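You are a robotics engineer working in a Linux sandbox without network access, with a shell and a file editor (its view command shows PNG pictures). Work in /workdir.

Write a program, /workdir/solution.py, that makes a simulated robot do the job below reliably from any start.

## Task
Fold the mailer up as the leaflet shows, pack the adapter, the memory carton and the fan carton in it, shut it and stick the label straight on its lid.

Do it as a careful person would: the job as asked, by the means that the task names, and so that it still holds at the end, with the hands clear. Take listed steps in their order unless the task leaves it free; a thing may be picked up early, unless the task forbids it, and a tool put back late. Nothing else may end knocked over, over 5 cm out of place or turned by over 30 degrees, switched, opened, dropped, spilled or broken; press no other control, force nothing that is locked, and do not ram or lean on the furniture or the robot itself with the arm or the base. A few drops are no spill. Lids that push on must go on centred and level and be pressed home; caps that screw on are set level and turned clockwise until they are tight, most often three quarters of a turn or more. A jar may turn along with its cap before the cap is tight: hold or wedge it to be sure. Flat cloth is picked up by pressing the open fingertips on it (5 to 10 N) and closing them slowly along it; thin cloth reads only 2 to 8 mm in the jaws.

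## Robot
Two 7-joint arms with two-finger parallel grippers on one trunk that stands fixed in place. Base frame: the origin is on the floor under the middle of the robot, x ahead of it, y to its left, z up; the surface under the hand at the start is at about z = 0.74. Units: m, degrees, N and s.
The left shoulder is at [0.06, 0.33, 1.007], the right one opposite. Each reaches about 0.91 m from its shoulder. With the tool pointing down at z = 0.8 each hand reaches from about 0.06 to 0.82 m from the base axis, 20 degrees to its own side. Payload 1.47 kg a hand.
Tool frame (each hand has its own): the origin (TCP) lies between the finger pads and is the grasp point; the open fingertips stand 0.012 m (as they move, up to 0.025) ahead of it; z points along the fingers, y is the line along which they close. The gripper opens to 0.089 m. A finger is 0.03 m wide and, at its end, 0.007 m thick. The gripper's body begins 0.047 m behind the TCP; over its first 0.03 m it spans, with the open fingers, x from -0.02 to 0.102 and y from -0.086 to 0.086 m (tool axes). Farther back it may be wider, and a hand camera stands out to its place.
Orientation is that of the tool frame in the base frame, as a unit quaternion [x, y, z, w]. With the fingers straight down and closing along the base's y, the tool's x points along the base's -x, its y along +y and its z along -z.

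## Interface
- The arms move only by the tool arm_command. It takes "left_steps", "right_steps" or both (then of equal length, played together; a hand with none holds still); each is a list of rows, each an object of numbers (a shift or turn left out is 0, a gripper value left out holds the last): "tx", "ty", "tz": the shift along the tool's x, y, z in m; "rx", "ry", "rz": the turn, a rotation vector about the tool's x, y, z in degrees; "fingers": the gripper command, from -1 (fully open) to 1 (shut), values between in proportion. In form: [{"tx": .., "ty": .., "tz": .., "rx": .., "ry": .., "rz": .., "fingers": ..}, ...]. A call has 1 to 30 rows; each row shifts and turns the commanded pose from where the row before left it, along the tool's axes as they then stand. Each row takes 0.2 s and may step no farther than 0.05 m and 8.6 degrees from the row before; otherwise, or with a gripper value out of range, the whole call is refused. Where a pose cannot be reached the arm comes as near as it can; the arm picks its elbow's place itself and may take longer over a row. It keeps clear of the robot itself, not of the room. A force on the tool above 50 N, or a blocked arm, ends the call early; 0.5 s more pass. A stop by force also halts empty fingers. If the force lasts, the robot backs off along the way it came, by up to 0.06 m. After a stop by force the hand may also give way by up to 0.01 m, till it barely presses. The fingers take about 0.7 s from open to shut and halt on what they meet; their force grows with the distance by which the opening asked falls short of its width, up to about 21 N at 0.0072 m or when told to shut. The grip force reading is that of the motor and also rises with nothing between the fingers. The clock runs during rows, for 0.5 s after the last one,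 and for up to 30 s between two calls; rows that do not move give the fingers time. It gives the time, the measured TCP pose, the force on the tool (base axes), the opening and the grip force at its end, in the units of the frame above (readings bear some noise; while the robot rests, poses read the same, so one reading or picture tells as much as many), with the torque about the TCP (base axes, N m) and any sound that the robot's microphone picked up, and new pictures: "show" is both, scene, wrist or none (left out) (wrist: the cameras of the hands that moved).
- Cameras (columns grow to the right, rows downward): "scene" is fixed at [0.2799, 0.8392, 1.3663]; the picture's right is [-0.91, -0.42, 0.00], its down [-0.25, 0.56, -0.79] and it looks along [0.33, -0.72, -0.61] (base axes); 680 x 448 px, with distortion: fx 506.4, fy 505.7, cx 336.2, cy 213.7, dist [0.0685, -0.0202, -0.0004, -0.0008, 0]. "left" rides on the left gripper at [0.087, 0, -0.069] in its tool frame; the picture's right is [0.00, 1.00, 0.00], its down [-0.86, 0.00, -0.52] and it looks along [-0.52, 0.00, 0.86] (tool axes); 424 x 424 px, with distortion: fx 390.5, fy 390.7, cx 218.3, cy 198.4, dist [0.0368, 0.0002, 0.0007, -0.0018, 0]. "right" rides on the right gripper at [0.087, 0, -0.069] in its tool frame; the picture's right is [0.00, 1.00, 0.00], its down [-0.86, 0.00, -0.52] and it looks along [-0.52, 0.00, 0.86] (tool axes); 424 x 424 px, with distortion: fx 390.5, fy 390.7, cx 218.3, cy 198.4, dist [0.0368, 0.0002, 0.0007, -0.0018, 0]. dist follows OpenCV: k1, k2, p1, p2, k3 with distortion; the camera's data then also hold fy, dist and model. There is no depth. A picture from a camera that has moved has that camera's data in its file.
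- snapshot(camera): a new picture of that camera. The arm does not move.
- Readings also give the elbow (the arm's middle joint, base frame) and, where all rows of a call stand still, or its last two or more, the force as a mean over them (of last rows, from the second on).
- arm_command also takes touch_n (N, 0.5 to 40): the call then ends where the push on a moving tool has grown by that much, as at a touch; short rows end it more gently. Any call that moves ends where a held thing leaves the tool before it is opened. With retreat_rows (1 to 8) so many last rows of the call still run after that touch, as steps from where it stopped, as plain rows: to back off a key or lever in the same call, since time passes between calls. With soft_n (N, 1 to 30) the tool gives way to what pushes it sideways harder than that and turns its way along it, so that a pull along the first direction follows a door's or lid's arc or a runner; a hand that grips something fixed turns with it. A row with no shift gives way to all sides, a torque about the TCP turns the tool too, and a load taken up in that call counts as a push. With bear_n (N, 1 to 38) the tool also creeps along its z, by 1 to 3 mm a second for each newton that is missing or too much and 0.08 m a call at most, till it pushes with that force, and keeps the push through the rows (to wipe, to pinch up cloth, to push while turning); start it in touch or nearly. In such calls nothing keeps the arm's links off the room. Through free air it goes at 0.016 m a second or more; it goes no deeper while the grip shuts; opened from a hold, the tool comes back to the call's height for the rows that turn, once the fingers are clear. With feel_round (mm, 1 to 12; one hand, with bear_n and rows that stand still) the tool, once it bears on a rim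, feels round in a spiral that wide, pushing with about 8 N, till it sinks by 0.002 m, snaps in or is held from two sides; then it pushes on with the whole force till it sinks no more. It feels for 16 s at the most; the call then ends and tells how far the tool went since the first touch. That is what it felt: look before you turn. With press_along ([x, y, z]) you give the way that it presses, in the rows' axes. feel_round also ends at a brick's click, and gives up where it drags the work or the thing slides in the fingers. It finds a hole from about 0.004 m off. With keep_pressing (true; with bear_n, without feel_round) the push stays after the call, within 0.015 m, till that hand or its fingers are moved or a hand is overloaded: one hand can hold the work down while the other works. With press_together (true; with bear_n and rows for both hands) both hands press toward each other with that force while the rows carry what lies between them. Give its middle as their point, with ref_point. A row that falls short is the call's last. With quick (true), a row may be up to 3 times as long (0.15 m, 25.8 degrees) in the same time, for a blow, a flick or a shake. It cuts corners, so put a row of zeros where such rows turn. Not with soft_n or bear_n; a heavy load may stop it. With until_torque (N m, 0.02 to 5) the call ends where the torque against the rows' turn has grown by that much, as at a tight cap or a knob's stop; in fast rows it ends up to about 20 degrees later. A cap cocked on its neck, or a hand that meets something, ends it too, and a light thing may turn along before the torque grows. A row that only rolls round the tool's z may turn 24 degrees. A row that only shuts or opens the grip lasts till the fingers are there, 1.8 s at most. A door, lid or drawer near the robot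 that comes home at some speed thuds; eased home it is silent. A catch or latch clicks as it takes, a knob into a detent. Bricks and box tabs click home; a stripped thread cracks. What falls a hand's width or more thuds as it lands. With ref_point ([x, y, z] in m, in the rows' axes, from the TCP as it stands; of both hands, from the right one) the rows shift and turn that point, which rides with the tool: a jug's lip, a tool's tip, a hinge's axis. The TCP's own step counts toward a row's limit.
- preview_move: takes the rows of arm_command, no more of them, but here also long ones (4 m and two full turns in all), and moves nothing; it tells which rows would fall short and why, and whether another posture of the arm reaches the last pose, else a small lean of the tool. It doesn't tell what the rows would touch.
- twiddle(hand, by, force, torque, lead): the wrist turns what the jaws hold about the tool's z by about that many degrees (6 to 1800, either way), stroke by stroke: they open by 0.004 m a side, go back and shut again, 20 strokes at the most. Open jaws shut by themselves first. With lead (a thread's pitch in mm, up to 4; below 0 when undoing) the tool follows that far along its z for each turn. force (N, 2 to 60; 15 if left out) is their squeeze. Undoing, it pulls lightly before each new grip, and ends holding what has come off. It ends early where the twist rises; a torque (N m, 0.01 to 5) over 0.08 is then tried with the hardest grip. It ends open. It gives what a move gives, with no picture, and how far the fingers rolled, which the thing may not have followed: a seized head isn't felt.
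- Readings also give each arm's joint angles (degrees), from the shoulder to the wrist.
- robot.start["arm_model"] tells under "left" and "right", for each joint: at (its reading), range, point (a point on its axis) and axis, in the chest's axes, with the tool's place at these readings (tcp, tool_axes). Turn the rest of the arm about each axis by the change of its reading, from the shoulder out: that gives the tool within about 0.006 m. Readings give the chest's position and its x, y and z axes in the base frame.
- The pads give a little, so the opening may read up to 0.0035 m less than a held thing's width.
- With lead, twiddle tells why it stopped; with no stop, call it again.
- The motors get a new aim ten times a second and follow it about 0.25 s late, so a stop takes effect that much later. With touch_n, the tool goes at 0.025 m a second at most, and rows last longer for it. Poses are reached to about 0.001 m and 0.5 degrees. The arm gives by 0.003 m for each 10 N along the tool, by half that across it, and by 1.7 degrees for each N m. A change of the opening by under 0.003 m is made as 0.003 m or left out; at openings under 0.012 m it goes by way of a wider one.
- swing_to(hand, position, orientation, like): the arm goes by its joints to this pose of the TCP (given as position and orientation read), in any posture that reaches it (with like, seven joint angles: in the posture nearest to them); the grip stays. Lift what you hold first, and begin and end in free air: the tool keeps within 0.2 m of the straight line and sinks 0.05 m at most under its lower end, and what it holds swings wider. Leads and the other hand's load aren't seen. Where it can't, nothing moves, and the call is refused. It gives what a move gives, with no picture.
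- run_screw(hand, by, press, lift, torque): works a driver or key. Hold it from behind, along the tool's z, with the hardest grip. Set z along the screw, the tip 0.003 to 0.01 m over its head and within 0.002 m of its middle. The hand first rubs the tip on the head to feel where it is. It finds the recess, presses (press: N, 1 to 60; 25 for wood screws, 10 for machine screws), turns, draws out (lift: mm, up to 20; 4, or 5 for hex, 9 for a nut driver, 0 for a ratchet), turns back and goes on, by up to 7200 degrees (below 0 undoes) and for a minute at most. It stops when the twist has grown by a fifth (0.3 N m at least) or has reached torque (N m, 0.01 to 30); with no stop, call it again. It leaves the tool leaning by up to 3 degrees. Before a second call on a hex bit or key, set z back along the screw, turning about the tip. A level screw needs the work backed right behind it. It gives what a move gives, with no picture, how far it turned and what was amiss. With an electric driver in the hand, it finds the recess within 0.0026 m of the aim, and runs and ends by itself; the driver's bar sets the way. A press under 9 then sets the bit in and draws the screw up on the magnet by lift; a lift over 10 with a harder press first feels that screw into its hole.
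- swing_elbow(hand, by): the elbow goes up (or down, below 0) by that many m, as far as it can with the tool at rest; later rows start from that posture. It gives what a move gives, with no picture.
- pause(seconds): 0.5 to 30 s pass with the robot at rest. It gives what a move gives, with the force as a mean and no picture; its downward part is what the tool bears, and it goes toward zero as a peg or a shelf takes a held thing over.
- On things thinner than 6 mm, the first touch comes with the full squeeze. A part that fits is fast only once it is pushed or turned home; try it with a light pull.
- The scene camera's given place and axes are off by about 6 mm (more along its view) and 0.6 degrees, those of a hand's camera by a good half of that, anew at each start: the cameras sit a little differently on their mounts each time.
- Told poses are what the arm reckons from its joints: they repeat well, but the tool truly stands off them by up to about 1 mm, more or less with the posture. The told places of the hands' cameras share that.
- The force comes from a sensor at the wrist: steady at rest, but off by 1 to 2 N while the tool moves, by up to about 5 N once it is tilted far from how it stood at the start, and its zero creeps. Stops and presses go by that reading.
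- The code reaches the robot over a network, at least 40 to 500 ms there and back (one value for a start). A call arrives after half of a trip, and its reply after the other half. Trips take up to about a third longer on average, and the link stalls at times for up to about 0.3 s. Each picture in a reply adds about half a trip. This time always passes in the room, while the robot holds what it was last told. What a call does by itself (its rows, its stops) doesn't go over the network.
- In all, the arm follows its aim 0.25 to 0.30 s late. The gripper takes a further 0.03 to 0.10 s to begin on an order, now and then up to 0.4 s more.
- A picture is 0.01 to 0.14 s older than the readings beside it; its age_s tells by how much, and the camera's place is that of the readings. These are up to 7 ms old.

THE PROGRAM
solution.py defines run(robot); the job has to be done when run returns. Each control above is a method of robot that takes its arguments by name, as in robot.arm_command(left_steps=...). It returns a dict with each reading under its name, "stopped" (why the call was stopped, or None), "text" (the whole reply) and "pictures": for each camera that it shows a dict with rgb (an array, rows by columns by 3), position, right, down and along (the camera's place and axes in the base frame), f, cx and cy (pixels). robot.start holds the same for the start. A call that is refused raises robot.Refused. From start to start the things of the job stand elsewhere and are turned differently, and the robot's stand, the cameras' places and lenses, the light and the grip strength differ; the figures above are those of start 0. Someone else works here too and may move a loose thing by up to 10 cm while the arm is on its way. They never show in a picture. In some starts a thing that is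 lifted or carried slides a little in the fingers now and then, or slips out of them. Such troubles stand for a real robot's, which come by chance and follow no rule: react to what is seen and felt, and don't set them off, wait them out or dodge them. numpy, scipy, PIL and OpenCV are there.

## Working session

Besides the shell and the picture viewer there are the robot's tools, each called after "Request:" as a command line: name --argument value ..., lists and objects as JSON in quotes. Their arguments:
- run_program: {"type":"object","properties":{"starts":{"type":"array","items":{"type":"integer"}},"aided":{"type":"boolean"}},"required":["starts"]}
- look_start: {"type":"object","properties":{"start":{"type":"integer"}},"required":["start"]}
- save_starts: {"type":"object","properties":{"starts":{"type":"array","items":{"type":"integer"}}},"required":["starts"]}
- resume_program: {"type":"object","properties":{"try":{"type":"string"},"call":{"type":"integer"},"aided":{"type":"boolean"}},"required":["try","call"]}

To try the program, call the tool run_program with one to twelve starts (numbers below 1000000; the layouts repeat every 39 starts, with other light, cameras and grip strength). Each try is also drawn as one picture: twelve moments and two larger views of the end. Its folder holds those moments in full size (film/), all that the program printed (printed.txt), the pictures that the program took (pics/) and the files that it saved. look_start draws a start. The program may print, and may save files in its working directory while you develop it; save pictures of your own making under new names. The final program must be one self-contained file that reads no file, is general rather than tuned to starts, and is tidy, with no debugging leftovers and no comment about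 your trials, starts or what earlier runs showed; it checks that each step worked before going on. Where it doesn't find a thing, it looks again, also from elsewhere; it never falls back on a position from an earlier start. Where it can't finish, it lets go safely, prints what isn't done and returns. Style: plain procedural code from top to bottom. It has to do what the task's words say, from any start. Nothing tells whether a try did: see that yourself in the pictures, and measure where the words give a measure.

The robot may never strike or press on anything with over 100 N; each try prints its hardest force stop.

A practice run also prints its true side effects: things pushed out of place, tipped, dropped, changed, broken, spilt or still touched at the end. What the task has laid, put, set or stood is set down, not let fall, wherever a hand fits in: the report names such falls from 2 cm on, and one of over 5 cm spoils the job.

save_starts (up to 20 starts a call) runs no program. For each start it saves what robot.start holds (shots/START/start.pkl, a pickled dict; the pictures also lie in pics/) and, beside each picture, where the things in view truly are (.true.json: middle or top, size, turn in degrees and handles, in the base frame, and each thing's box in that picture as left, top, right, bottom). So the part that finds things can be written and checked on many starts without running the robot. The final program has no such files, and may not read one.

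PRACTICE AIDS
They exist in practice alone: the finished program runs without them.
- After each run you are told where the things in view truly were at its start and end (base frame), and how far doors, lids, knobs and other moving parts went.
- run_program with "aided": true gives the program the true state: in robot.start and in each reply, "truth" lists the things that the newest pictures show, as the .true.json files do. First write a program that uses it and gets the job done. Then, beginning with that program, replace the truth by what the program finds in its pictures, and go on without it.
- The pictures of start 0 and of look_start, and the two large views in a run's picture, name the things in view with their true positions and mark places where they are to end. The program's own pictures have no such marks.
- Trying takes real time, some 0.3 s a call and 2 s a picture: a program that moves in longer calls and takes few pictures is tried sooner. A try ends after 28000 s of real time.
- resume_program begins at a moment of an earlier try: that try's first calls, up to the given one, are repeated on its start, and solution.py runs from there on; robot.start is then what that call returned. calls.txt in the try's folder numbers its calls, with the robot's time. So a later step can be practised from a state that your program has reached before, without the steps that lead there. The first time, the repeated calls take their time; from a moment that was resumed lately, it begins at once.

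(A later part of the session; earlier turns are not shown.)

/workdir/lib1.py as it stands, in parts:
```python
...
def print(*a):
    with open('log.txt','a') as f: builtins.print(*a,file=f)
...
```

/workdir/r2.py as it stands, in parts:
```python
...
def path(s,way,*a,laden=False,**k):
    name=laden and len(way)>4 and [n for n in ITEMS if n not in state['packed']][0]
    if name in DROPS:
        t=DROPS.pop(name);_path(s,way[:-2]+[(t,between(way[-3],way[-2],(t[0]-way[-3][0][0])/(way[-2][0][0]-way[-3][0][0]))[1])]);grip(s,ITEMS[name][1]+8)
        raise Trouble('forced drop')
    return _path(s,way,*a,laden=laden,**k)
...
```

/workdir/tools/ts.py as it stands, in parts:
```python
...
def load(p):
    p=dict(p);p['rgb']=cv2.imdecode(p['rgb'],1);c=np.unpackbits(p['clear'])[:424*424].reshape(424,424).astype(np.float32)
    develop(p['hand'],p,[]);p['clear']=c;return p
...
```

```bash
cd /workdir && cat > tools/proof.py <<'P'
import sys,glob,json,cv2,numpy as np,os
tiles=[]
for d in sorted(glob.glob(f'runs/{sys.argv[1]}_*')):
    js=sorted(glob.glob(d+'/pics/*.json'),key=lambda f:int(os.path.basename(f).split('_')[0]))
    js=[f for f in js if 'true' not in f]
    ins=[f for f in js if 'left' in f and abs(json.load(open(f))['position'][2]-1.15)<.004]
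    a=cv2.imread(ins[-1][:-4]+'png')[60:300,92:332];b=cv2.imread(js[-1][:-4]+'png')[30:390,30:390]
    t=np.hstack([a,cv2.resize(b,(240,240))]);cv2.putText(t,d.split('start')[1],(4,18),0,.6,(0,255,255),2);tiles.append(t)
    print(d,'looks into the box:',len(ins)//2)
while len(tiles)%3: tiles.append(0*tiles[0])
cv2.imwrite(f'/tmp/proof{sys.argv[1]}.png',np.vstack([np.hstack(tiles[i:i+3]) for i in range(0,len(tiles),3)]))
P
python3 tools/proof.py 118
```

```text
runs/118_start273 looks into the box: 4
runs/118_start274 looks into the box: 3
runs/118_start275 looks into the box: 3
runs/118_start276 looks into the box: 3
runs/118_start277 looks into the box: 3
runs/118_start278 looks into the box: 3
runs/118_start279 looks into the box: 3
runs/118_start280 looks into the box: 3
runs/118_start281 looks into the box: 3
runs/118_start282 looks into the box: 3
runs/118_start283 looks into the box: 3
runs/118_start284 looks into the box: 3
```

View /tmp/proof118.png

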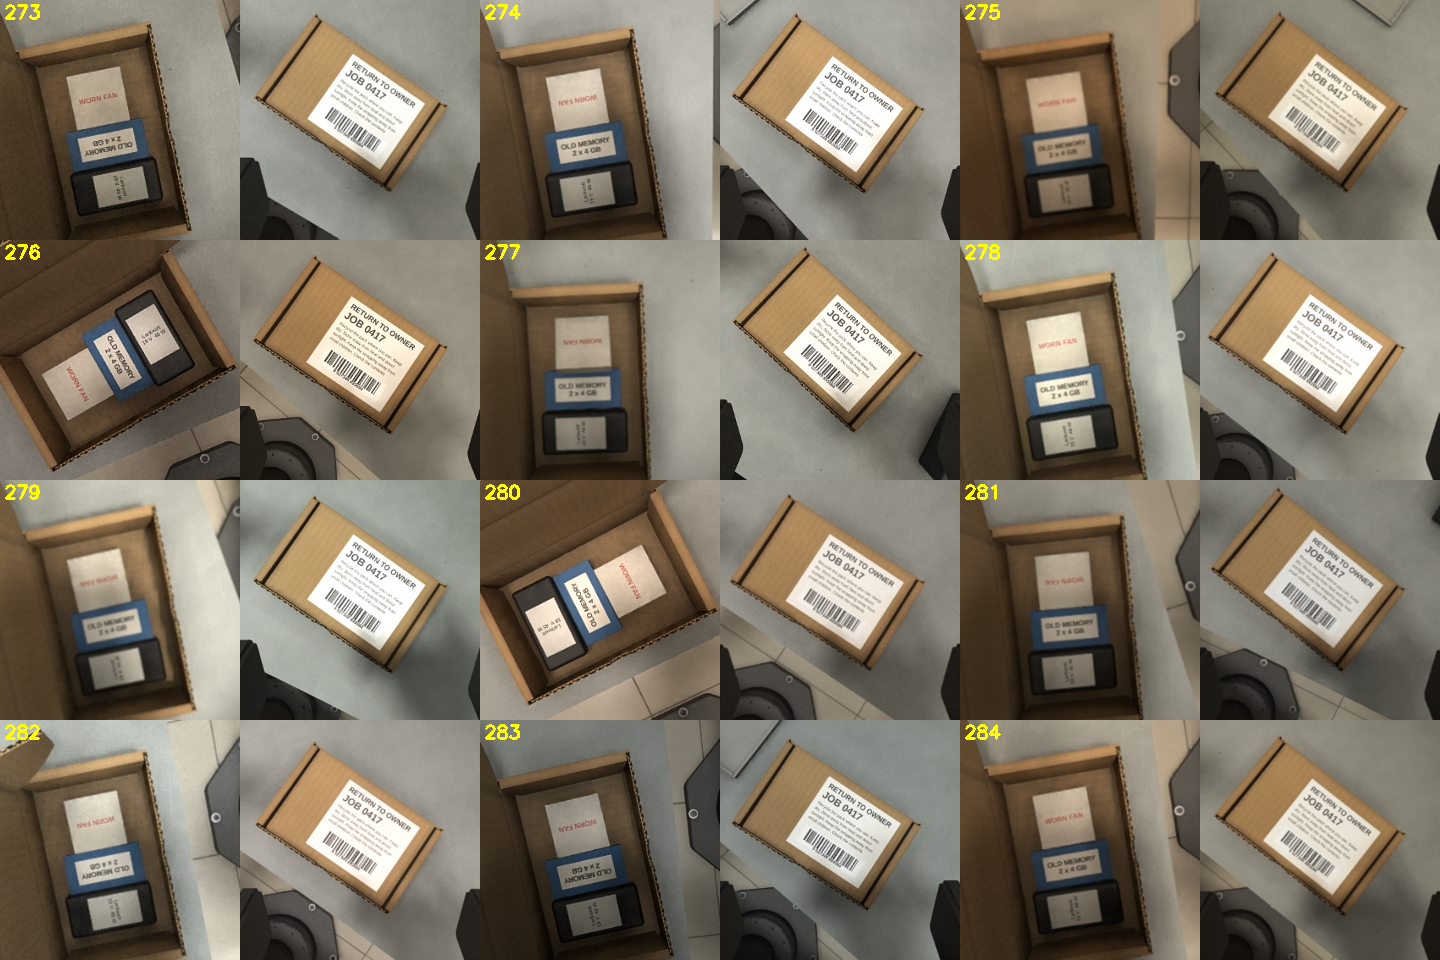

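Request:
run_program --starts '[285,286,287,288,290,291,292,293,294,295,296,298]'

```text
start 285: the program ran to its end; ended at 1080 s after 673 calls; force stops 0; side effects: none; picture: runs/119_start285/film.png
truly, at the start (base frame, m): mailer middle [0.489, 0.167, 0.741], turned -54.0 degrees; adapter middle [0.631, 0.551, 0.758], turned -91.0 degrees; mailer inside top [0.492, 0.169, 0.743], turned -54.0 degrees; memory carton middle [0.555, 0.553, 0.754], turned -91.0 degrees; fan carton middle [0.474, 0.555, 0.755], turned -91.0 degrees; label middle [0.715, -0.039, 0.815], turned -93.0 degrees; mailer right front ear middle [0.485, 0.021, 0.741], turned to -0.0 degrees (shut 90.0, open 0.0); mailer front wall middle [0.416, 0.114, 0.741], turned to 0.0 degrees (shut 90.0, open 0.0); mailer right outer wall middle [0.562, 0.066, 0.741], turned to -0.0 degrees (shut 90.0, open 0.0); mailer right wall top middle [0.583, 0.038, 0.741], turned to 0.0 degrees (shut 90.0, open 0.0); mailer right inner wall middle [0.603, 0.01, 0.741], turned to 0.0 degrees (shut 90.0, open 0.0); mailer right back ear middle [0.629, 0.126, 0.741], turned to 0.0 degrees (shut 90.0, open 0.0); mailer left front ear middle [0.348, 0.208, 0.741], turned to -0.0 degrees (shut 90.0, open 0.0); mailer back wall middle [0.562, 0.22, 0.741], turned to -0.0 degrees (shut 90.0, open 0.0); mailer left inner wall middle [0.374, 0.324, 0.741], turned to 0.0 degrees (shut 90.0, open 0.0); mailer left outer wall middle [0.415, 0.268, 0.741], turned to -0.0 degrees (shut 90.0, open 0.0)
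truly, at the end (base frame, m): label middle [0.529, 0.03, 0.804], turned -90.0 degrees; mailer right wall top middle [0.532, -0.04, 0.805], turned to 83.4 degrees (shut 90.0, open 0.0); mailer left wall top middle [0.53, 0.141, 0.805], turned to 86.2 degrees (shut 90.0, open 0.0); mailer right outer wall middle [0.532, -0.043, 0.773], turned to 89.6 degrees (shut 90.0, open 0.0); mailer right lid wing middle [0.533, -0.03, 0.779], turned to 94.2 degrees (shut 90.0, open 0.0); mailer right inner wall middle [0.532, -0.036, 0.774], turned to 95.9 degrees (shut 90.0, open 0.0); mailer left lid wing middle [0.531, 0.132, 0.779], turned to 92.5 degrees (shut 90.0, open 0.0); mailer left outer wall middle [0.53, 0.144, 0.773], turned to 89.6 degrees (shut 90.0, open 0.0); mailer left inner wall middle [0.53, 0.137, 0.774], turned to 93.1 degrees (shut 90.0, open 0.0); mailer lid middle [0.532, 0.051, 0.802], turned to 91.5 degrees (shut 90.0, open 0.0); blue plug middle [0.563, -0.356, 0.744], turned 14.0 degrees; red plug middle [0.609, -0.344, 0.745], turned 14.0 degrees; mailer front wall middle [0.472, 0.05, 0.773], turned to 89.4 degrees (shut 90.0, open 0.0); mailer tuck flap middle [0.475, 0.05, 0.772], turned to 88.1 degrees (shut 90.0, open 0.0); yellow plug middle [0.654, -0.331, 0.746], turned 14.0 degrees; mailer back wall middle [0.59, 0.051, 0.773], turned to 90.8 degrees (shut 90.0, open 0.0)
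truly, parts that move: mailer right front ear turns from 90 (shut) to 0 (open) degrees: -0 at the start, -1.5 to 155.4 on the way, 89.5 at the end; mailer front wall turns from 90 (shut) to 0 (open) degrees: 0 at the start, 0 to 125 on the way, 89.4 at the end; mailer right outer wall turns from 90 (shut) to 0 (open) degrees: -0 at the start, -0.2 to 90.4 on the way, 89.6 at the end; mailer right wall top turns from 90 (shut) to 0 (open) degrees: 0 at the start, -0.1 to 99.5 on the way, 83.4 at the end; mailer right inner wall turns from 90 (shut) to 0 (open) degrees: 0 at the start, 0 to 109.8 on the way, 95.9 at the end; mailer right back ear turns from 90 (shut) to 0 (open) degrees: 0 at the start, -70.4 to 158.1 on the way, 89.5 at the end; mailer left front ear turns from 90 (shut) to 0 (open) degrees: -0 at the start, -1.4 to 154.7 on the way, 89.5 at the end; mailer back wall turns from 90 (shut) to 0 (open) degrees: -0 at the start, -0 to 160.3 on the way, 90.8 at the end
The mailer is folded, packed, shut and labelled.

start 286: the program ran to its end; ended at 1405 s after 691 calls; force stops 0; side effects: none; picture: runs/119_start286/film.png
truly, at the start (base frame, m): mailer middle [0.484, 0.035, 0.741], turned -42.0 degrees; adapter middle [0.383, 0.374, 0.758], turned 113.0 degrees; mailer inside top [0.487, 0.038, 0.743], turned -42.0 degrees; memory carton middle [0.453, 0.403, 0.754], turned 113.0 degrees; fan carton middle [0.528, 0.435, 0.755], turned 113.0 degrees; label middle [0.647, -0.245, 0.815], turned -58.0 degrees; mailer front wall middle [0.424, -0.032, 0.741], turned to 0.0 degrees (shut 90.0, open 0.0); mailer right front ear middle [0.511, -0.109, 0.741], turned to -0.0 degrees (shut 90.0, open 0.0); mailer right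 outer wall middle [0.577, -0.049, 0.741], turned to -0.0 degrees (shut 90.0, open 0.0); mailer left front ear middle [0.338, 0.047, 0.741], turned to -0.0 degrees (shut 90.0, open 0.0); mailer back wall middle [0.545, 0.102, 0.741], turned to -0.0 degrees (shut 90.0, open 0.0); mailer right wall top middle [0.603, -0.072, 0.741], turned to 0.0 degrees (shut 90.0, open 0.0); mailer left outer wall middle [0.392, 0.119, 0.741], turned to -0.0 degrees (shut 90.0, open 0.0); mailer right back ear middle [0.63, 0.023, 0.741], turned to 0.0 degrees (shut 90.0, open 0.0); mailer right inner wall middle [0.628, -0.095, 0.741], turned to 0.0 degrees (shut 90.0, open 0.0); mailer left wall top middle [0.366, 0.142, 0.741], turned to 0.0 degrees (shut 90.0, open 0.0)
truly, at the end (base frame, m): label middle [0.52, 0.0, 0.804], turned -90.0 degrees; mailer right wall top middle [0.519, -0.068, 0.805], turned to 87.6 degrees (shut 90.0, open 0.0); mailer left wall top middle [0.519, 0.112, 0.804], turned to 92.8 degrees (shut 90.0, open 0.0); mailer right outer wall middle [0.519, -0.072, 0.773], turned to 89.6 degrees (shut 90.0, open 0.0); mailer right lid wing middle [0.52, -0.058, 0.779], turned to 94.6 degrees (shut 90.0, open 0.0); mailer right inner wall middle [0.519, -0.065, 0.774], turned to 91.7 degrees (shut 90.0, open 0.0); mailer left lid wing middle [0.52, 0.103, 0.779], turned to 92.6 degrees (shut 90.0, open 0.0); mailer left outer wall middle [0.519, 0.115, 0.773], turned to 89.6 degrees (shut 90.0, open 0.0); label feeder middle [0.679, -0.225, 0.777], turned -58.0 degrees; mailer lid middle [0.52, 0.022, 0.802], turned to 91.5 degrees (shut 90.0, open 0.0); mailer front wall middle [0.46, 0.022, 0.773], turned to 89.4 degrees (shut 90.0, open 0.0); mailer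 tuck flap middle [0.463, 0.022, 0.772], turned to 88.1 degrees (shut 90.0, open 0.0); grey work tray middle [0.459, 0.406, 0.744], turned 113.0 degrees; mailer back wall middle [0.578, 0.022, 0.773], turned to 90.8 degrees (shut 90.0, open 0.0); red plug middle [0.555, -0.49, 0.745], turned 13.0 degrees; blue plug middle [0.51, -0.501, 0.744], turned 13.0 degrees
truly, parts that move: mailer front wall turns from 90 (shut) to 0 (open) degrees: 0 at the start, 0 to 125 on the way, 89.4 at the end; mailer right front ear turns from 90 (shut) to 0 (open) degrees: -0 at the start, -1.4 to 154 on the way, 89.5 at the end; mailer right outer wall turns from 90 (shut) to 0 (open) degrees: -0 at the start, -1.2 to 90.4 on the way, 89.6 at the end; mailer left front ear turns from 90 (shut) to 0 (open) degrees: -0 at the start, -1.5 to 157.9 on the way, 89.5 at the end; mailer back wall turns from 90 (shut) to 0 (open) degrees: -0 at the start, -0 to 159.9 on the way, 90.8 at the end; mailer right wall top turns from 90 (shut) to 0 (open) degrees: 0 at the start, -0.1 to 99.2 on the way, 87.6 at the end; mailer left outer wall turns from 90 (shut) to 0 (open) degrees: -0 at the start, -0.1 to 90.4 on the way, 89.6 at the end; mailer right back ear turns from 90 (shut) to 0 (open) degrees: 0 at the start, -69.8 to 158.5 on the way, 89.5 at the end
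The mailer is folded, packed, shut and labelled.

start 287: the program ran to its end; ended at 1109 s after 653 calls; force stops 0; side effects: none; picture: runs/119_start287/film.png
truly, at the start (base frame, m): mailer middle [0.601, 0.029, 0.741], turned -125.0 degrees; adapter middle [0.719, 0.412, 0.758], turned -75.0 degrees; mailer inside top [0.605, 0.026, 0.743], turned -125.0 degrees; memory carton middle [0.646, 0.392, 0.754], turned -75.0 degrees; fan carton middle [0.568, 0.371, 0.755], turned -75.0 degrees; label middle [0.691, -0.277, 0.815], turned -89.0 degrees; grey work tray middle [0.64, 0.391, 0.744], turned -75.0 degrees; mailer right inner wall middle [0.49, -0.13, 0.741], turned to 0.0 degrees (shut 90.0, open 0.0); mailer right wall top middle [0.509, -0.102, 0.741], turned to 0.0 degrees (shut 90.0, open 0.0); mailer right front ear middle [0.462, -0.015, 0.741], turned to -0.0 degrees (shut 90.0, open 0.0); mailer right outer wall middle [0.529, -0.073, 0.741], turned to -0.0 degrees (shut 90.0, open 0.0); mailer left front ear middle [0.596, 0.175, 0.741], turned to -0.0 degrees (shut 90.0, open 0.0); mailer right back ear middle [0.607, -0.118, 0.741], turned to 0.0 degrees (shut 90.0, open 0.0); mailer front wall middle [0.528, 0.081, 0.741], turned to 0.0 degrees (shut 90.0, open 0.0); mailer left inner wall middle [0.713, 0.187, 0.741], turned to 0.0 degrees (shut 90.0, open 0.0); mailer back wall middle [0.676, -0.024, 0.741], turned to -0.0 degrees (shut 90.0, open 0.0)
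truly, at the end (base frame, m): label middle [0.53, 0.004, 0.804], turned -88.0 degrees; mailer right wall top middle [0.533, -0.066, 0.804], turned to 90.8 degrees (shut 90.0, open 0.0); mailer left wall top middle [0.525, 0.114, 0.805], turned to 88.3 degrees (shut 90.0, open 0.0); mailer right outer wall middle [0.533, -0.07, 0.773], turned to 89.6 degrees (shut 90.0, open 0.0); mailer right lid wing middle [0.533, -0.056, 0.779], turned to 94.4 degrees (shut 90.0, open 0.0); mailer right inner wall middle [0.532, -0.062, 0.773], turned to 88.6 degrees (shut 90.0, open 0.0); mailer left lid wing middle [0.527, 0.105, 0.779], turned to 92.4 degrees (shut 90.0, open 0.0); mailer left outer wall middle [0.525, 0.117, 0.773], turned to 89.6 degrees (shut 90.0, open 0.0); mailer lid middle [0.53, 0.024, 0.802], turned to 91.4 degrees (shut 90.0, open 0.0); mailer front wall middle [0.47, 0.021, 0.773], turned to 89.4 degrees (shut 90.0, open 0.0); mailer tuck flap middle [0.473, 0.022, 0.772], turned to 88.1 degrees (shut 90.0, open 0.0); label feeder middle [0.727, -0.277, 0.777], turned -89.0 degrees; mailer back wall middle [0.588, 0.026, 0.773], turned to 90.9 degrees (shut 90.0, open 0.0); grey work tray middle [0.64, 0.391, 0.744], turned -75.0 degrees; blue plug middle [0.482, -0.505, 0.744], turned 1.0 degrees; red plug middle [0.529, -0.504, 0.745], turned 1.0 degrees
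truly, parts that move: mailer right inner wall turns from 90 (shut) to 0 (open) degrees: 0 at the start, 0 to 109.6 on the way, 88.6 at the end; mailer right wall top turns from 90 (shut) to 0 (open) degrees: 0 at the start, -0.1 to 99.4 on the way, 90.8 at the end; mailer right front ear turns from 90 (shut) to 0 (open) degrees: -0 at the start, -1.5 to 154.6 on the way, 89.5 at the end; mailer right outer wall turns from 90 (shut) to 0 (open) degrees: -0 at the start, -0 to 90.4 on the way, 89.6 at the end; mailer left front ear turns from 90 (shut) to 0 (open) degrees: -0 at the start, -1.5 to 157.3 on the way, 89.5 at the end; mailer right back ear turns from 90 (shut) to 0 (open) degrees: 0 at the start, -66.2 to 160.7 on the way, 89.5 at the end; mailer front wall turns from 90 (shut) to 0 (open) degrees: 0 at the start, 0 to 125.5 on the way, 89.4 at the end; mailer left inner wall turns from 90 (shut) to 0 (open) degrees: 0 at the start, 0 to 110 on the way, 91 at the end
The mailer is folded, packed, shut and labelled.

start 288: the program ran to its end; ended at 1218 s after 758 calls; force stops 0; side effects: none; picture: runs/119_start288/film.png
truly, at the start (base frame, m): mailer middle [0.393, 0.154, 0.741], turned -54.0 degrees; adapter middle [0.308, 0.461, 0.758], turned 127.0 degrees; mailer inside top [0.397, 0.156, 0.743], turned -54.0 degrees; memory carton middle [0.369, 0.506, 0.754], turned 127.0 degrees; fan carton middle [0.434, 0.555, 0.755], turned 127.0 degrees; label middle [0.616, -0.11, 0.815], turned -68.0 degrees; mailer right front ear middle [0.388, 0.008, 0.741], turned to -0.0 degrees (shut 90.0, open 0.0); mailer right outer wall middle [0.466, 0.052, 0.741], turned to -0.0 degrees (shut 90.0, open 0.0); grey work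 tray middle [0.374, 0.51, 0.744], turned 127.0 degrees; mailer front wall middle [0.32, 0.102, 0.741], turned to 0.0 degrees (shut 90.0, open 0.0); mailer right wall top middle [0.486, 0.024, 0.741], turned to 0.0 degrees (shut 90.0, open 0.0); mailer right inner wall middle [0.506, -0.004, 0.741], turned to 0.0 degrees (shut 90.0, open 0.0); mailer right back ear middle [0.533, 0.112, 0.741], turned to 0.0 degrees (shut 90.0, open 0.0); mailer back wall middle [0.467, 0.207, 0.741], turned to -0.0 degrees (shut 90.0, open 0.0); mailer left front ear middle [0.253, 0.197, 0.741], turned to -0.0 degrees (shut 90.0, open 0.0); mailer left outer wall middle [0.321, 0.256, 0.741], turned to -0.0 degrees (shut 90.0, open 0.0)
truly, at the end (base frame, m): label middle [0.508, 0.099, 0.804], turned -88.0 degrees; mailer right wall top middle [0.509, 0.029, 0.805], turned to 88.0 degrees (shut 90.0, open 0.0); mailer left wall top middle [0.505, 0.209, 0.804], turned to 93.6 degrees (shut 90.0, open 0.0); mailer right outer wall middle [0.51, 0.025, 0.773], turned to 89.6 degrees (shut 90.0, open 0.0); mailer right lid wing middle [0.51, 0.039, 0.779], turned to 95.4 degrees (shut 90.0, open 0.0); mailer right inner wall middle [0.509, 0.033, 0.774], turned to 91.4 degrees (shut 90.0, open 0.0); mailer left lid wing middle [0.506, 0.201, 0.779], turned to 90.6 degrees (shut 90.0, open 0.0); mailer left outer wall middle [0.505, 0.212, 0.773], turned to 89.6 degrees (shut 90.0, open 0.0); label feeder middle [0.65, -0.096, 0.777], turned -68.0 degrees; mailer left inner wall middle [0.505, 0.205, 0.773], turned to 85.8 degrees (shut 90.0, open 0.0); mailer lid middle [0.508, 0.119, 0.802], turned to 91.5 degrees (shut 90.0, open 0.0); mailer front wall middle [0.448, 0.117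, 0.773], turned to 89.4 degrees (shut 90.0, open 0.0); mailer tuck flap middle [0.451, 0.118, 0.772], turned to 88.1 degrees (shut 90.0, open 0.0); mailer back wall middle [0.566, 0.12, 0.773], turned to 90.8 degrees (shut 90.0, open 0.0); grey work tray middle [0.374, 0.51, 0.744], turned 127.0 degrees; yellow plug middle [0.555, -0.362, 0.746], turned 14.0 degrees
truly, parts that move: mailer right front ear turns from 90 (shut) to 0 (open) degrees: -0 at the start, -1.5 to 157 on the way, 89.5 at the end; mailer right outer wall turns from 90 (shut) to 0 (open) degrees: -0 at the start, -0.4 to 90.4 on the way, 89.6 at the end; mailer front wall turns from 90 (shut) to 0 (open) degrees: 0 at the start, 0 to 125.1 on the way, 89.4 at the end; mailer right wall top turns from 90 (shut) to 0 (open) degrees: 0 at the start, -0.8 to 99.5 on the way, 88 at the end; mailer right inner wall turns from 90 (shut) to 0 (open) degrees: 0 at the start, -0.2 to 104.5 on the way, 91.4 at the end; mailer right back ear turns from 90 (shut) to 0 (open) degrees: 0 at the start, -67.3 to 159.8 on the way, 89.5 at the end; mailer back wall turns from 90 (shut) to 0 (open) degrees: -0 at the start, -0 to 159.8 on the way, 90.8 at the end; mailer left front ear turns from 90 (shut) to 0 (open) degrees: -0 at the start, -1.5 to 157 on the way, 89.5 at the end
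The mailer is folded, packed, shut and labelled.

start 290: the program ran to its end; ended at 1237 s after 706 calls; force stops 0; side effects: none; picture: runs/119_start290/film.png
truly, at the start (base frame, m): mailer middle [0.497, 0.292, 0.741], turned -82.0 degrees; adapter middle [0.611, 0.668, 0.758], turned -67.0 degrees; mailer inside top [0.501, 0.292, 0.743], turned -82.0 degrees; memory carton middle [0.541, 0.639, 0.754], turned -67.0 degrees; fan carton middle [0.466, 0.607, 0.755], turned -67.0 degrees; label middle [0.735, -0.006, 0.815], turned -54.0 degrees; mailer right front ear middle [0.425, 0.164, 0.741], turned to -0.0 degrees (shut 90.0, open 0.0); mailer right inner wall middle [0.524, 0.099, 0.741], turned to 0.0 degrees (shut 90.0, open 0.0); mailer left inner wall middle [0.47, 0.484, 0.741], turned to 0.0 degrees (shut 90.0, open 0.0); mailer right wall top middle [0.519, 0.133, 0.741], turned to 0.0 degrees (shut 90.0, open 0.0); mailer left front ear middle [0.393, 0.394, 0.741], turned to -0.0 degrees (shut 90.0, open 0.0); mailer left wall top middle [0.475, 0.45, 0.741], turned to 0.0 degrees (shut 90.0, open 0.0); mailer right outer wall middle [0.514, 0.168, 0.741], turned to -0.0 degrees (shut 90.0, open 0.0); mailer left outer wall middle [0.48, 0.416, 0.741], turned to -0.0 degrees (shut 90.0, open 0.0); mailer front wall middle [0.408, 0.279, 0.741], turned to 0.0 degrees (shut 90.0, open 0.0); grey work tray middle [0.535, 0.636, 0.744], turned -67.0 degrees
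truly, at the end (base frame, m): label middle [0.559, 0.153, 0.804], turned -78.0 degrees; mailer right wall top middle [0.571, 0.088, 0.805], turned to 84.0 degrees (shut 90.0, open 0.0); mailer left wall top middle [0.535, 0.265, 0.804], turned to 93.6 degrees (shut 90.0, open 0.0); mailer right outer wall middle [0.571, 0.085, 0.773], turned to 89.6 degrees (shut 90.0, open 0.0); mailer right lid wing middle [0.57, 0.098, 0.779], turned to 94.0 degrees (shut 90.0, open 0.0); mailer right inner wall middle [0.57, 0.092, 0.774], turned to 95.3 degrees (shut 90.0, open 0.0); mailer left lid wing middle [0.538, 0.256, 0.779], turned to 92.8 degrees (shut 90.0, open 0.0); mailer left outer wall middle [0.535, 0.268, 0.773], turned to 89.6 degrees (shut 90.0, open 0.0); mailer left inner wall middle [0.536, 0.261, 0.773], turned to 85.7 degrees (shut 90.0, open 0.0); mailer lid middle [0.554, 0.177, 0.802], turned to 91.5 degrees (shut 90.0, open 0.0); mailer front wall middle [0.495, 0.165, 0.773], turned to 89.4 degrees (shut 90.0, open 0.0); mailer tuck flap middle [0.498, 0.166, 0.772], turned to 88.1 degrees (shut 90.0, open 0.0); label feeder middle [0.765, 0.016, 0.777], turned -54.0 degrees; mailer back wall middle [0.61, 0.188, 0.773], turned to 90.8 degrees (shut 90.0, open 0.0); grey work tray middle [0.535, 0.636, 0.744], turned -67.0 degrees; blue plug middle [0.74, -0.293, 0.744], turned 30.0 degrees
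truly, parts that move: mailer right front ear turns from 90 (shut) to 0 (open) degrees: -0 at the start, -1.5 to 155.5 on the way, 89.5 at the end; mailer right inner wall turns from 90 (shut) to 0 (open) degrees: 0 at the start, 0 to 109.5 on the way, 95.3 at the end; mailer left inner wall turns from 90 (shut) to 0 (open) degrees: 0 at the start, 0 to 100.4 on the way, 85.7 at the end; mailer right wall top turns from 90 (shut) to 0 (open) degrees: 0 at the start, -0.1 to 99.3 on the way, 84 at the end; mailer left front ear turns from 90 (shut) to 0 (open) degrees: -0 at the start, -1.5 to 159.2 on the way, 89.5 at the end; mailer left wall top turns from 90 (shut) to 0 (open) degrees: 0 at the start, 0 to 99.2 on the way, 93.6 at the end; mailer right outer wall turns from 90 (shut) to 0 (open) degrees: -0 at the start, -0 to 90.4 on the way, 89.6 at the end; mailer left outer wall turns from 90 (shut) to 0 (open) degrees: -0 at the start, -7.5 to 90.4 on the way, 89.6 at the end
The mailer is folded, packed, shut and labelled.

start 291: the program ran to its end; ended at 1000 s after 632 calls; force stops 0; side effects: none; picture: runs/119_start291/film.png
truly, at the start (base frame, m): mailer middle [0.553, 0.025, 0.741], turned -107.0 degrees; adapter middle [0.79, 0.365, 0.758], turned -89.0 degrees; mailer inside top [0.557, 0.024, 0.743], turned -107.0 degrees; memory carton middle [0.714, 0.363, 0.754], turned -89.0 degrees; fan carton middle [0.633, 0.361, 0.755], turned -89.0 degrees; label middle [0.685, -0.26, 0.815], turned -108.0 degrees; mailer right front ear middle [0.433, -0.059, 0.741], turned to -0.0 degrees (shut 90.0, open 0.0); mailer right wall top middle [0.505, -0.128, 0.741], turned to 0.0 degrees (shut 90.0, open 0.0); mailer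 right outer wall middle [0.515, -0.094, 0.741], turned to -0.0 degrees (shut 90.0, open 0.0); mailer right inner wall middle [0.495, -0.16, 0.741], turned to 0.0 degrees (shut 90.0, open 0.0); mailer right back ear middle [0.603, -0.113, 0.741], turned to 0.0 degrees (shut 90.0, open 0.0); mailer front wall middle [0.467, 0.052, 0.741], turned to 0.0 degrees (shut 90.0, open 0.0); mailer back wall middle [0.639, -0.002, 0.741], turned to -0.0 degrees (shut 90.0, open 0.0); mailer right lid wing middle [0.693, -0.13, 0.741], turned to 0.0 degrees (shut 90.0, open 0.0); mailer left front ear middle [0.503, 0.163, 0.741], turned to -0.0 degrees (shut 90.0, open 0.0); mailer lid middle [0.724, -0.029, 0.741], turned to -0.0 degrees (shut 90.0, open 0.0)
truly, at the end (base frame, m): label middle [0.52, 0.011, 0.804], turned -89.0 degrees; mailer right wall top middle [0.522, -0.059, 0.805], turned to 88.9 degrees (shut 90.0, open 0.0); mailer left wall top middle [0.518, 0.121, 0.804], turned to 91.4 degrees (shut 90.0, open 0.0); mailer right outer wall middle [0.522, -0.063, 0.773], turned to 89.6 degrees (shut 90.0, open 0.0); mailer right lid wing middle [0.522, -0.049, 0.779], turned to 94.9 degrees (shut 90.0, open 0.0); mailer right inner wall middle [0.522, -0.055, 0.774], turned to 90.5 degrees (shut 90.0, open 0.0); mailer left outer wall middle [0.518, 0.124, 0.773], turned to 89.6 degrees (shut 90.0, open 0.0); mailer left lid wing middle [0.52, 0.112, 0.779], turned to 93.4 degrees (shut 90.0, open 0.0); mailer lid middle [0.521, 0.031, 0.802], turned to 91.5 degrees (shut 90.0, open 0.0); mailer front wall middle [0.461, 0.03, 0.773], turned to 89.4 degrees (shut 90.0, open 0.0); mailer tuck flap middle [0.464, 0.03, 0.772], turned to 88.1 degrees (shut 90.0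, open 0.0); label feeder middle [0.72, -0.271, 0.777], turned -108.0 degrees; mailer back wall middle [0.579, 0.032, 0.773], turned to 90.8 degrees (shut 90.0, open 0.0); grey work tray middle [0.708, 0.363, 0.744], turned -89.0 degrees; red plug middle [0.521, -0.513, 0.745], turned 5.0 degrees; blue plug middle [0.475, -0.517, 0.744], turned 5.0 degrees
truly, parts that move: mailer right front ear turns from 90 (shut) to 0 (open) degrees: -0 at the start, -1.5 to 155.7 on the way, 89.5 at the end; mailer right wall top turns from 90 (shut) to 0 (open) degrees: 0 at the start, -0.1 to 99.6 on the way, 88.9 at the end; mailer right outer wall turns from 90 (shut) to 0 (open) degrees: -0 at the start, -0 to 90.4 on the way, 89.6 at the end; mailer right inner wall turns from 90 (shut) to 0 (open) degrees: 0 at the start, 0 to 109.4 on the way, 90.5 at the end; mailer right back ear turns from 90 (shut) to 0 (open) degrees: 0 at the start, -53.4 to 158.3 on the way, 89.5 at the end; mailer front wall turns from 90 (shut) to 0 (open) degrees: 0 at the start, 0 to 125.2 on the way, 89.4 at the end; mailer back wall turns from 90 (shut) to 0 (open) degrees: -0 at the start, -0 to 156.1 on the way, 90.8 at the end; mailer right lid wing turns from 90 (shut) to 0 (open) degrees: 0 at the start, 0 to 165.8 on the way, 94.9 at the end
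The mailer is folded, packed, shut and labelled.

start 292: the program ran to its end; ended at 1331 s after 628 calls; force stops 0; side effects: none; picture: runs/119_start292/film.png
truly, at the start (base frame, m): mailer middle [0.535, 0.164, 0.741], turned -91.0 degrees; adapter middle [0.531, 0.531, 0.758], turned 77.0 degrees; mailer inside top [0.539, 0.164, 0.743], turned -91.0 degrees; memory carton middle [0.605, 0.514, 0.754], turned 77.0 degrees; fan carton middle [0.684, 0.496, 0.755], turned 77.0 degrees; label middle [0.696, -0.074, 0.815], turned -76.0 degrees; mailer right front ear middle [0.443, 0.049, 0.741], turned to -0.0 degrees (shut 90.0, open 0.0); mailer right wall top middle [0.532, 0.004, 0.741], turned to 0.0 degrees (shut 90.0, open 0.0); mailer right inner wall middle [0.531, -0.03, 0.741], turned to 0.0 degrees (shut 90.0, open 0.0); mailer right outer wall middle [0.532, 0.039, 0.741], turned to -0.0 degrees (shut 90.0, open 0.0); mailer left front ear middle [0.448, 0.282, 0.741], turned to -0.0 degrees (shut 90.0, open 0.0); mailer right back ear middle [0.622, 0.046, 0.741], turned to 0.0 degrees (shut 90.0, open 0.0); mailer front wall middle [0.445, 0.166, 0.741], turned to 0.0 degrees (shut 90.0, open 0.0); mailer left inner wall middle [0.539, 0.358, 0.741], turned to 0.0 degrees (shut 90.0, open 0.0); mailer left wall top middle [0.538, 0.324, 0.741], turned to 0.0 degrees (shut 90.0, open 0.0); mailer left outer wall middle [0.537, 0.289, 0.741], turned to -0.0 degrees (shut 90.0, open 0.0)
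truly, at the end (base frame, m): label middle [0.539, 0.08, 0.804], turned -87.0 degrees; mailer right wall top middle [0.541, 0.009, 0.805], turned to 84.5 degrees (shut 90.0, open 0.0); mailer left wall top middle [0.534, 0.189, 0.804], turned to 93.1 degrees (shut 90.0, open 0.0); mailer right outer wall middle [0.541, 0.006, 0.773], turned to 89.6 degrees (shut 90.0, open 0.0); mailer right lid wing middle [0.542, 0.019, 0.779], turned to 95.3 degrees (shut 90.0, open 0.0); mailer right inner wall middle [0.541, 0.013, 0.774], turned to 94.8 degrees (shut 90.0, open 0.0); mailer left lid wing middle [0.536, 0.18, 0.779], turned to 92.1 degrees (shut 90.0, open 0.0); mailer left outer wall middle [0.534, 0.193, 0.773], turned to 89.6 degrees (shut 90.0, open 0.0); mailer left inner wall middle [0.534, 0.186, 0.773], turned to 86.3 degrees (shut 90.0, open 0.0); mailer lid middle [0.538, 0.099, 0.802], turned to 91.5 degrees (shut 90.0, open 0.0); mailer front wall middle [0.478, 0.097, 0.773], turned to 89.4 degrees (shut 90.0, open 0.0); mailer tuck flap middle [0.481, 0.097, 0.772], turned to 88.1 degrees (shut 90.0, open 0.0); label feeder middle [0.732, -0.065, 0.777], turned -76.0 degrees; mailer back wall middle [0.596, 0.101, 0.773], turned to 90.8 degrees (shut 90.0, open 0.0); blue plug middle [0.584, -0.353, 0.744], turned 14.0 degrees; red plug middle [0.63, -0.341, 0.745], turned 14.0 degrees
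truly, parts that move: mailer right front ear turns from 90 (shut) to 0 (open) degrees: -0 at the start, -1.5 to 156.8 on the way, 89.5 at the end; mailer right wall top turns from 90 (shut) to 0 (open) degrees: 0 at the start, -0.1 to 99.4 on the way, 84.5 at the end; mailer right inner wall turns from 90 (shut) to 0 (open) degrees: 0 at the start, 0 to 109.8 on the way, 94.8 at the end; mailer right outer wall turns from 90 (shut) to 0 (open) degrees: -0 at the start, -1 to 90.4 on the way, 89.6 at the end; mailer left front ear turns from 90 (shut) to 0 (open) degrees: -0 at the start, -0.8 to 155.9 on the way, 89.5 at the end; mailer right back ear turns from 90 (shut) to 0 (open) degrees: 0 at the start, -73.8 to 158.3 on the way, 89.5 at the end; mailer front wall turns from 90 (shut) to 0 (open) degrees: 0 at the start, 0 to 125.3 on the way, 89.4 at the end; mailer left inner wall turns from 90 (shut) to 0 (open) degrees: 0 at the start, 0 to 109.7 on the way, 86.3 at the end
The mailer is folded, packed, shut and labelled.

start 293: the program ran to its end; ended at 1273 s after 652 calls; force stops 0; side effects: none; picture: runs/119_start293/film.png
truly, at the start (base frame, m): mailer middle [0.546, 0.196, 0.741], turned -60.0 degrees; adapter middle [0.583, 0.451, 0.758], turned 113.0 degrees; mailer inside top [0.55, 0.198, 0.743], turned -60.0 degrees; memory carton middle [0.652, 0.481, 0.754], turned 113.0 degrees; fan carton middle [0.727, 0.513, 0.755], turned 113.0 degrees; label middle [0.636, -0.223, 0.815], turned -58.0 degrees; mailer right front ear middle [0.527, 0.051, 0.741], turned to -0.0 degrees (shut 90.0, open 0.0); mailer front wall middle [0.468, 0.151, 0.741], turned to 0.0 degrees (shut 90.0, open 0.0); mailer right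 wall top middle [0.626, 0.058, 0.741], turned to 0.0 degrees (shut 90.0, open 0.0); mailer right outer wall middle [0.609, 0.088, 0.741], turned to -0.0 degrees (shut 90.0, open 0.0); mailer left inner wall middle [0.45, 0.365, 0.741], turned to 0.0 degrees (shut 90.0, open 0.0); mailer right inner wall middle [0.643, 0.028, 0.741], turned to 0.0 degrees (shut 90.0, open 0.0); mailer left wall top middle [0.467, 0.335, 0.741], turned to 0.0 degrees (shut 90.0, open 0.0); mailer left outer wall middle [0.484, 0.305, 0.741], turned to -0.0 degrees (shut 90.0, open 0.0); mailer left back ear middle [0.566, 0.341, 0.741], turned to 0.0 degrees (shut 90.0, open 0.0); label feeder middle [0.667, -0.204, 0.777], turned -58.0 degrees
truly, at the end (base frame, m): label middle [0.563, 0.044, 0.804], turned -88.0 degrees; mailer right wall top middle [0.568, -0.027, 0.805], turned to 88.7 degrees (shut 90.0, open 0.0); mailer left wall top middle [0.561, 0.154, 0.805], turned to 87.4 degrees (shut 90.0, open 0.0); label feeder middle [0.667, -0.204, 0.777], turned -58.0 degrees; mailer right outer wall middle [0.568, -0.03, 0.773], turned to 89.6 degrees (shut 90.0, open 0.0); mailer right lid wing middle [0.568, -0.016, 0.779], turned to 95.1 degrees (shut 90.0, open 0.0); mailer right inner wall middle [0.568, -0.023, 0.774], turned to 90.6 degrees (shut 90.0, open 0.0); mailer left lid wing middle [0.562, 0.145, 0.779], turned to 92.6 degrees (shut 90.0, open 0.0); mailer left outer wall middle [0.561, 0.157, 0.773], turned to 89.6 degrees (shut 90.0, open 0.0); mailer left inner wall middle [0.561, 0.15, 0.774], turned to 91.9 degrees (shut 90.0, open 0.0); mailer lid middle [0.565, 0.064, 0.802], turned to 91.5 degrees (shut 90.0, open 0.0); mailer front wall middle [0.505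, 0.061, 0.773], turned to 89.4 degrees (shut 90.0, open 0.0); mailer tuck flap middle [0.508, 0.062, 0.772], turned to 88.1 degrees (shut 90.0, open 0.0); mailer back wall middle [0.623, 0.066, 0.773], turned to 90.8 degrees (shut 90.0, open 0.0); blue plug middle [0.564, -0.425, 0.744], turned 7.0 degrees; red plug middle [0.611, -0.419, 0.745], turned 7.0 degrees
truly, parts that move: mailer right front ear turns from 90 (shut) to 0 (open) degrees: -0 at the start, -1.5 to 156.4 on the way, 89.5 at the end; mailer front wall turns from 90 (shut) to 0 (open) degrees: 0 at the start, 0 to 125.1 on the way, 89.4 at the end; mailer right wall top turns from 90 (shut) to 0 (open) degrees: 0 at the start, -0.1 to 99.3 on the way, 88.7 at the end; mailer right outer wall turns from 90 (shut) to 0 (open) degrees: -0 at the start, -0.8 to 90.4 on the way, 89.6 at the end; mailer left inner wall turns from 90 (shut) to 0 (open) degrees: 0 at the start, 0 to 109.9 on the way, 91.9 at the end; mailer right inner wall turns from 90 (shut) to 0 (open) degrees: 0 at the start, 0 to 110.1 on the way, 90.6 at the end; mailer left wall top turns from 90 (shut) to 0 (open) degrees: 0 at the start, 0 to 99.2 on the way, 87.4 at the end; mailer left outer wall turns from 90 (shut) to 0 (open) degrees: -0 at the start, -0 to 90.4 on the way, 89.6 at the end
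The mailer is folded, packed, shut and labelled.

start 294: the program ran to its end; ended at 1107 s after 668 calls; force stops 0; side effects: none; picture: runs/119_start294/film.png
truly, at the start (base frame, m): mailer middle [0.587, 0.136, 0.741], turned -85.0 degrees; adapter middle [0.716, 0.413, 0.758], turned -101.0 degrees; mailer inside top [0.591, 0.136, 0.743], turned -85.0 degrees; memory carton middle [0.641, 0.427, 0.754], turned -101.0 degrees; fan carton middle [0.562, 0.442, 0.755], turned -101.0 degrees; label middle [0.714, -0.157, 0.815], turned -108.0 degrees; mailer right front ear middle [0.509, 0.012, 0.741], turned to -0.0 degrees (shut 90.0, open 0.0); mailer right wall top middle [0.602, -0.023, 0.741], turned to 0.0 degrees (shut 90.0, open 0.0); mailer right inner wall middle [0.605, -0.058, 0.741], turned to 0.0 degrees (shut 90.0, open 0.0); mailer right outer wall middle [0.599, 0.011, 0.741], turned to -0.0 degrees (shut 90.0, open 0.0); mailer front wall middle [0.497, 0.128, 0.741], turned to 0.0 degrees (shut 90.0, open 0.0); mailer right back ear middle [0.687, 0.028, 0.741], turned to 0.0 degrees (shut 90.0, open 0.0); mailer left front ear middle [0.488, 0.243, 0.741], turned to -0.0 degrees (shut 90.0, open 0.0); mailer back wall middle [0.678, 0.144, 0.741], turned to -0.0 degrees (shut 90.0, open 0.0); label feeder middle [0.749, -0.169, 0.777], turned -108.0 degrees; mailer left wall top middle [0.573, 0.295, 0.741], turned to 0.0 degrees (shut 90.0, open 0.0)
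truly, at the end (base frame, m): label middle [0.581, 0.021, 0.804], turned -90.0 degrees; mailer right wall top middle [0.581, -0.048, 0.805], turned to 90.3 degrees (shut 90.0, open 0.0); mailer left wall top middle [0.579, 0.132, 0.805], turned to 88.0 degrees (shut 90.0, open 0.0); mailer right outer wall middle [0.581, -0.052, 0.773], turned to 89.6 degrees (shut 90.0, open 0.0); mailer right lid wing middle [0.582, -0.039, 0.779], turned to 93.6 degrees (shut 90.0, open 0.0); mailer right inner wall middle [0.581, -0.045, 0.773], turned to 89.0 degrees (shut 90.0, open 0.0); mailer left lid wing middle [0.58, 0.123, 0.779], turned to 92.4 degrees (shut 90.0, open 0.0); mailer left outer wall middle [0.579, 0.135, 0.773], turned to 89.6 degrees (shut 90.0, open 0.0); mailer lid middle [0.581, 0.042, 0.802], turned to 91.5 degrees (shut 90.0, open 0.0); label feeder middle [0.749, -0.169, 0.777], turned -108.0 degrees; mailer front wall middle [0.521, 0.041, 0.773], turned to 89.4 degrees (shut 90.0, open 0.0); mailer tuck flap middle [0.524, 0.041, 0.772], turned to 88.1 degrees (shut 90.0, open 0.0); mailer back wall middle [0.638, 0.043, 0.773], turned to 90.8 degrees (shut 90.0, open 0.0); grey work tray middle [0.635, 0.428, 0.744], turned -101.0 degrees; blue plug middle [0.534, -0.47, 0.744], turned 1.0 degrees; red plug middle [0.581, -0.469, 0.745], turned 1.0 degrees
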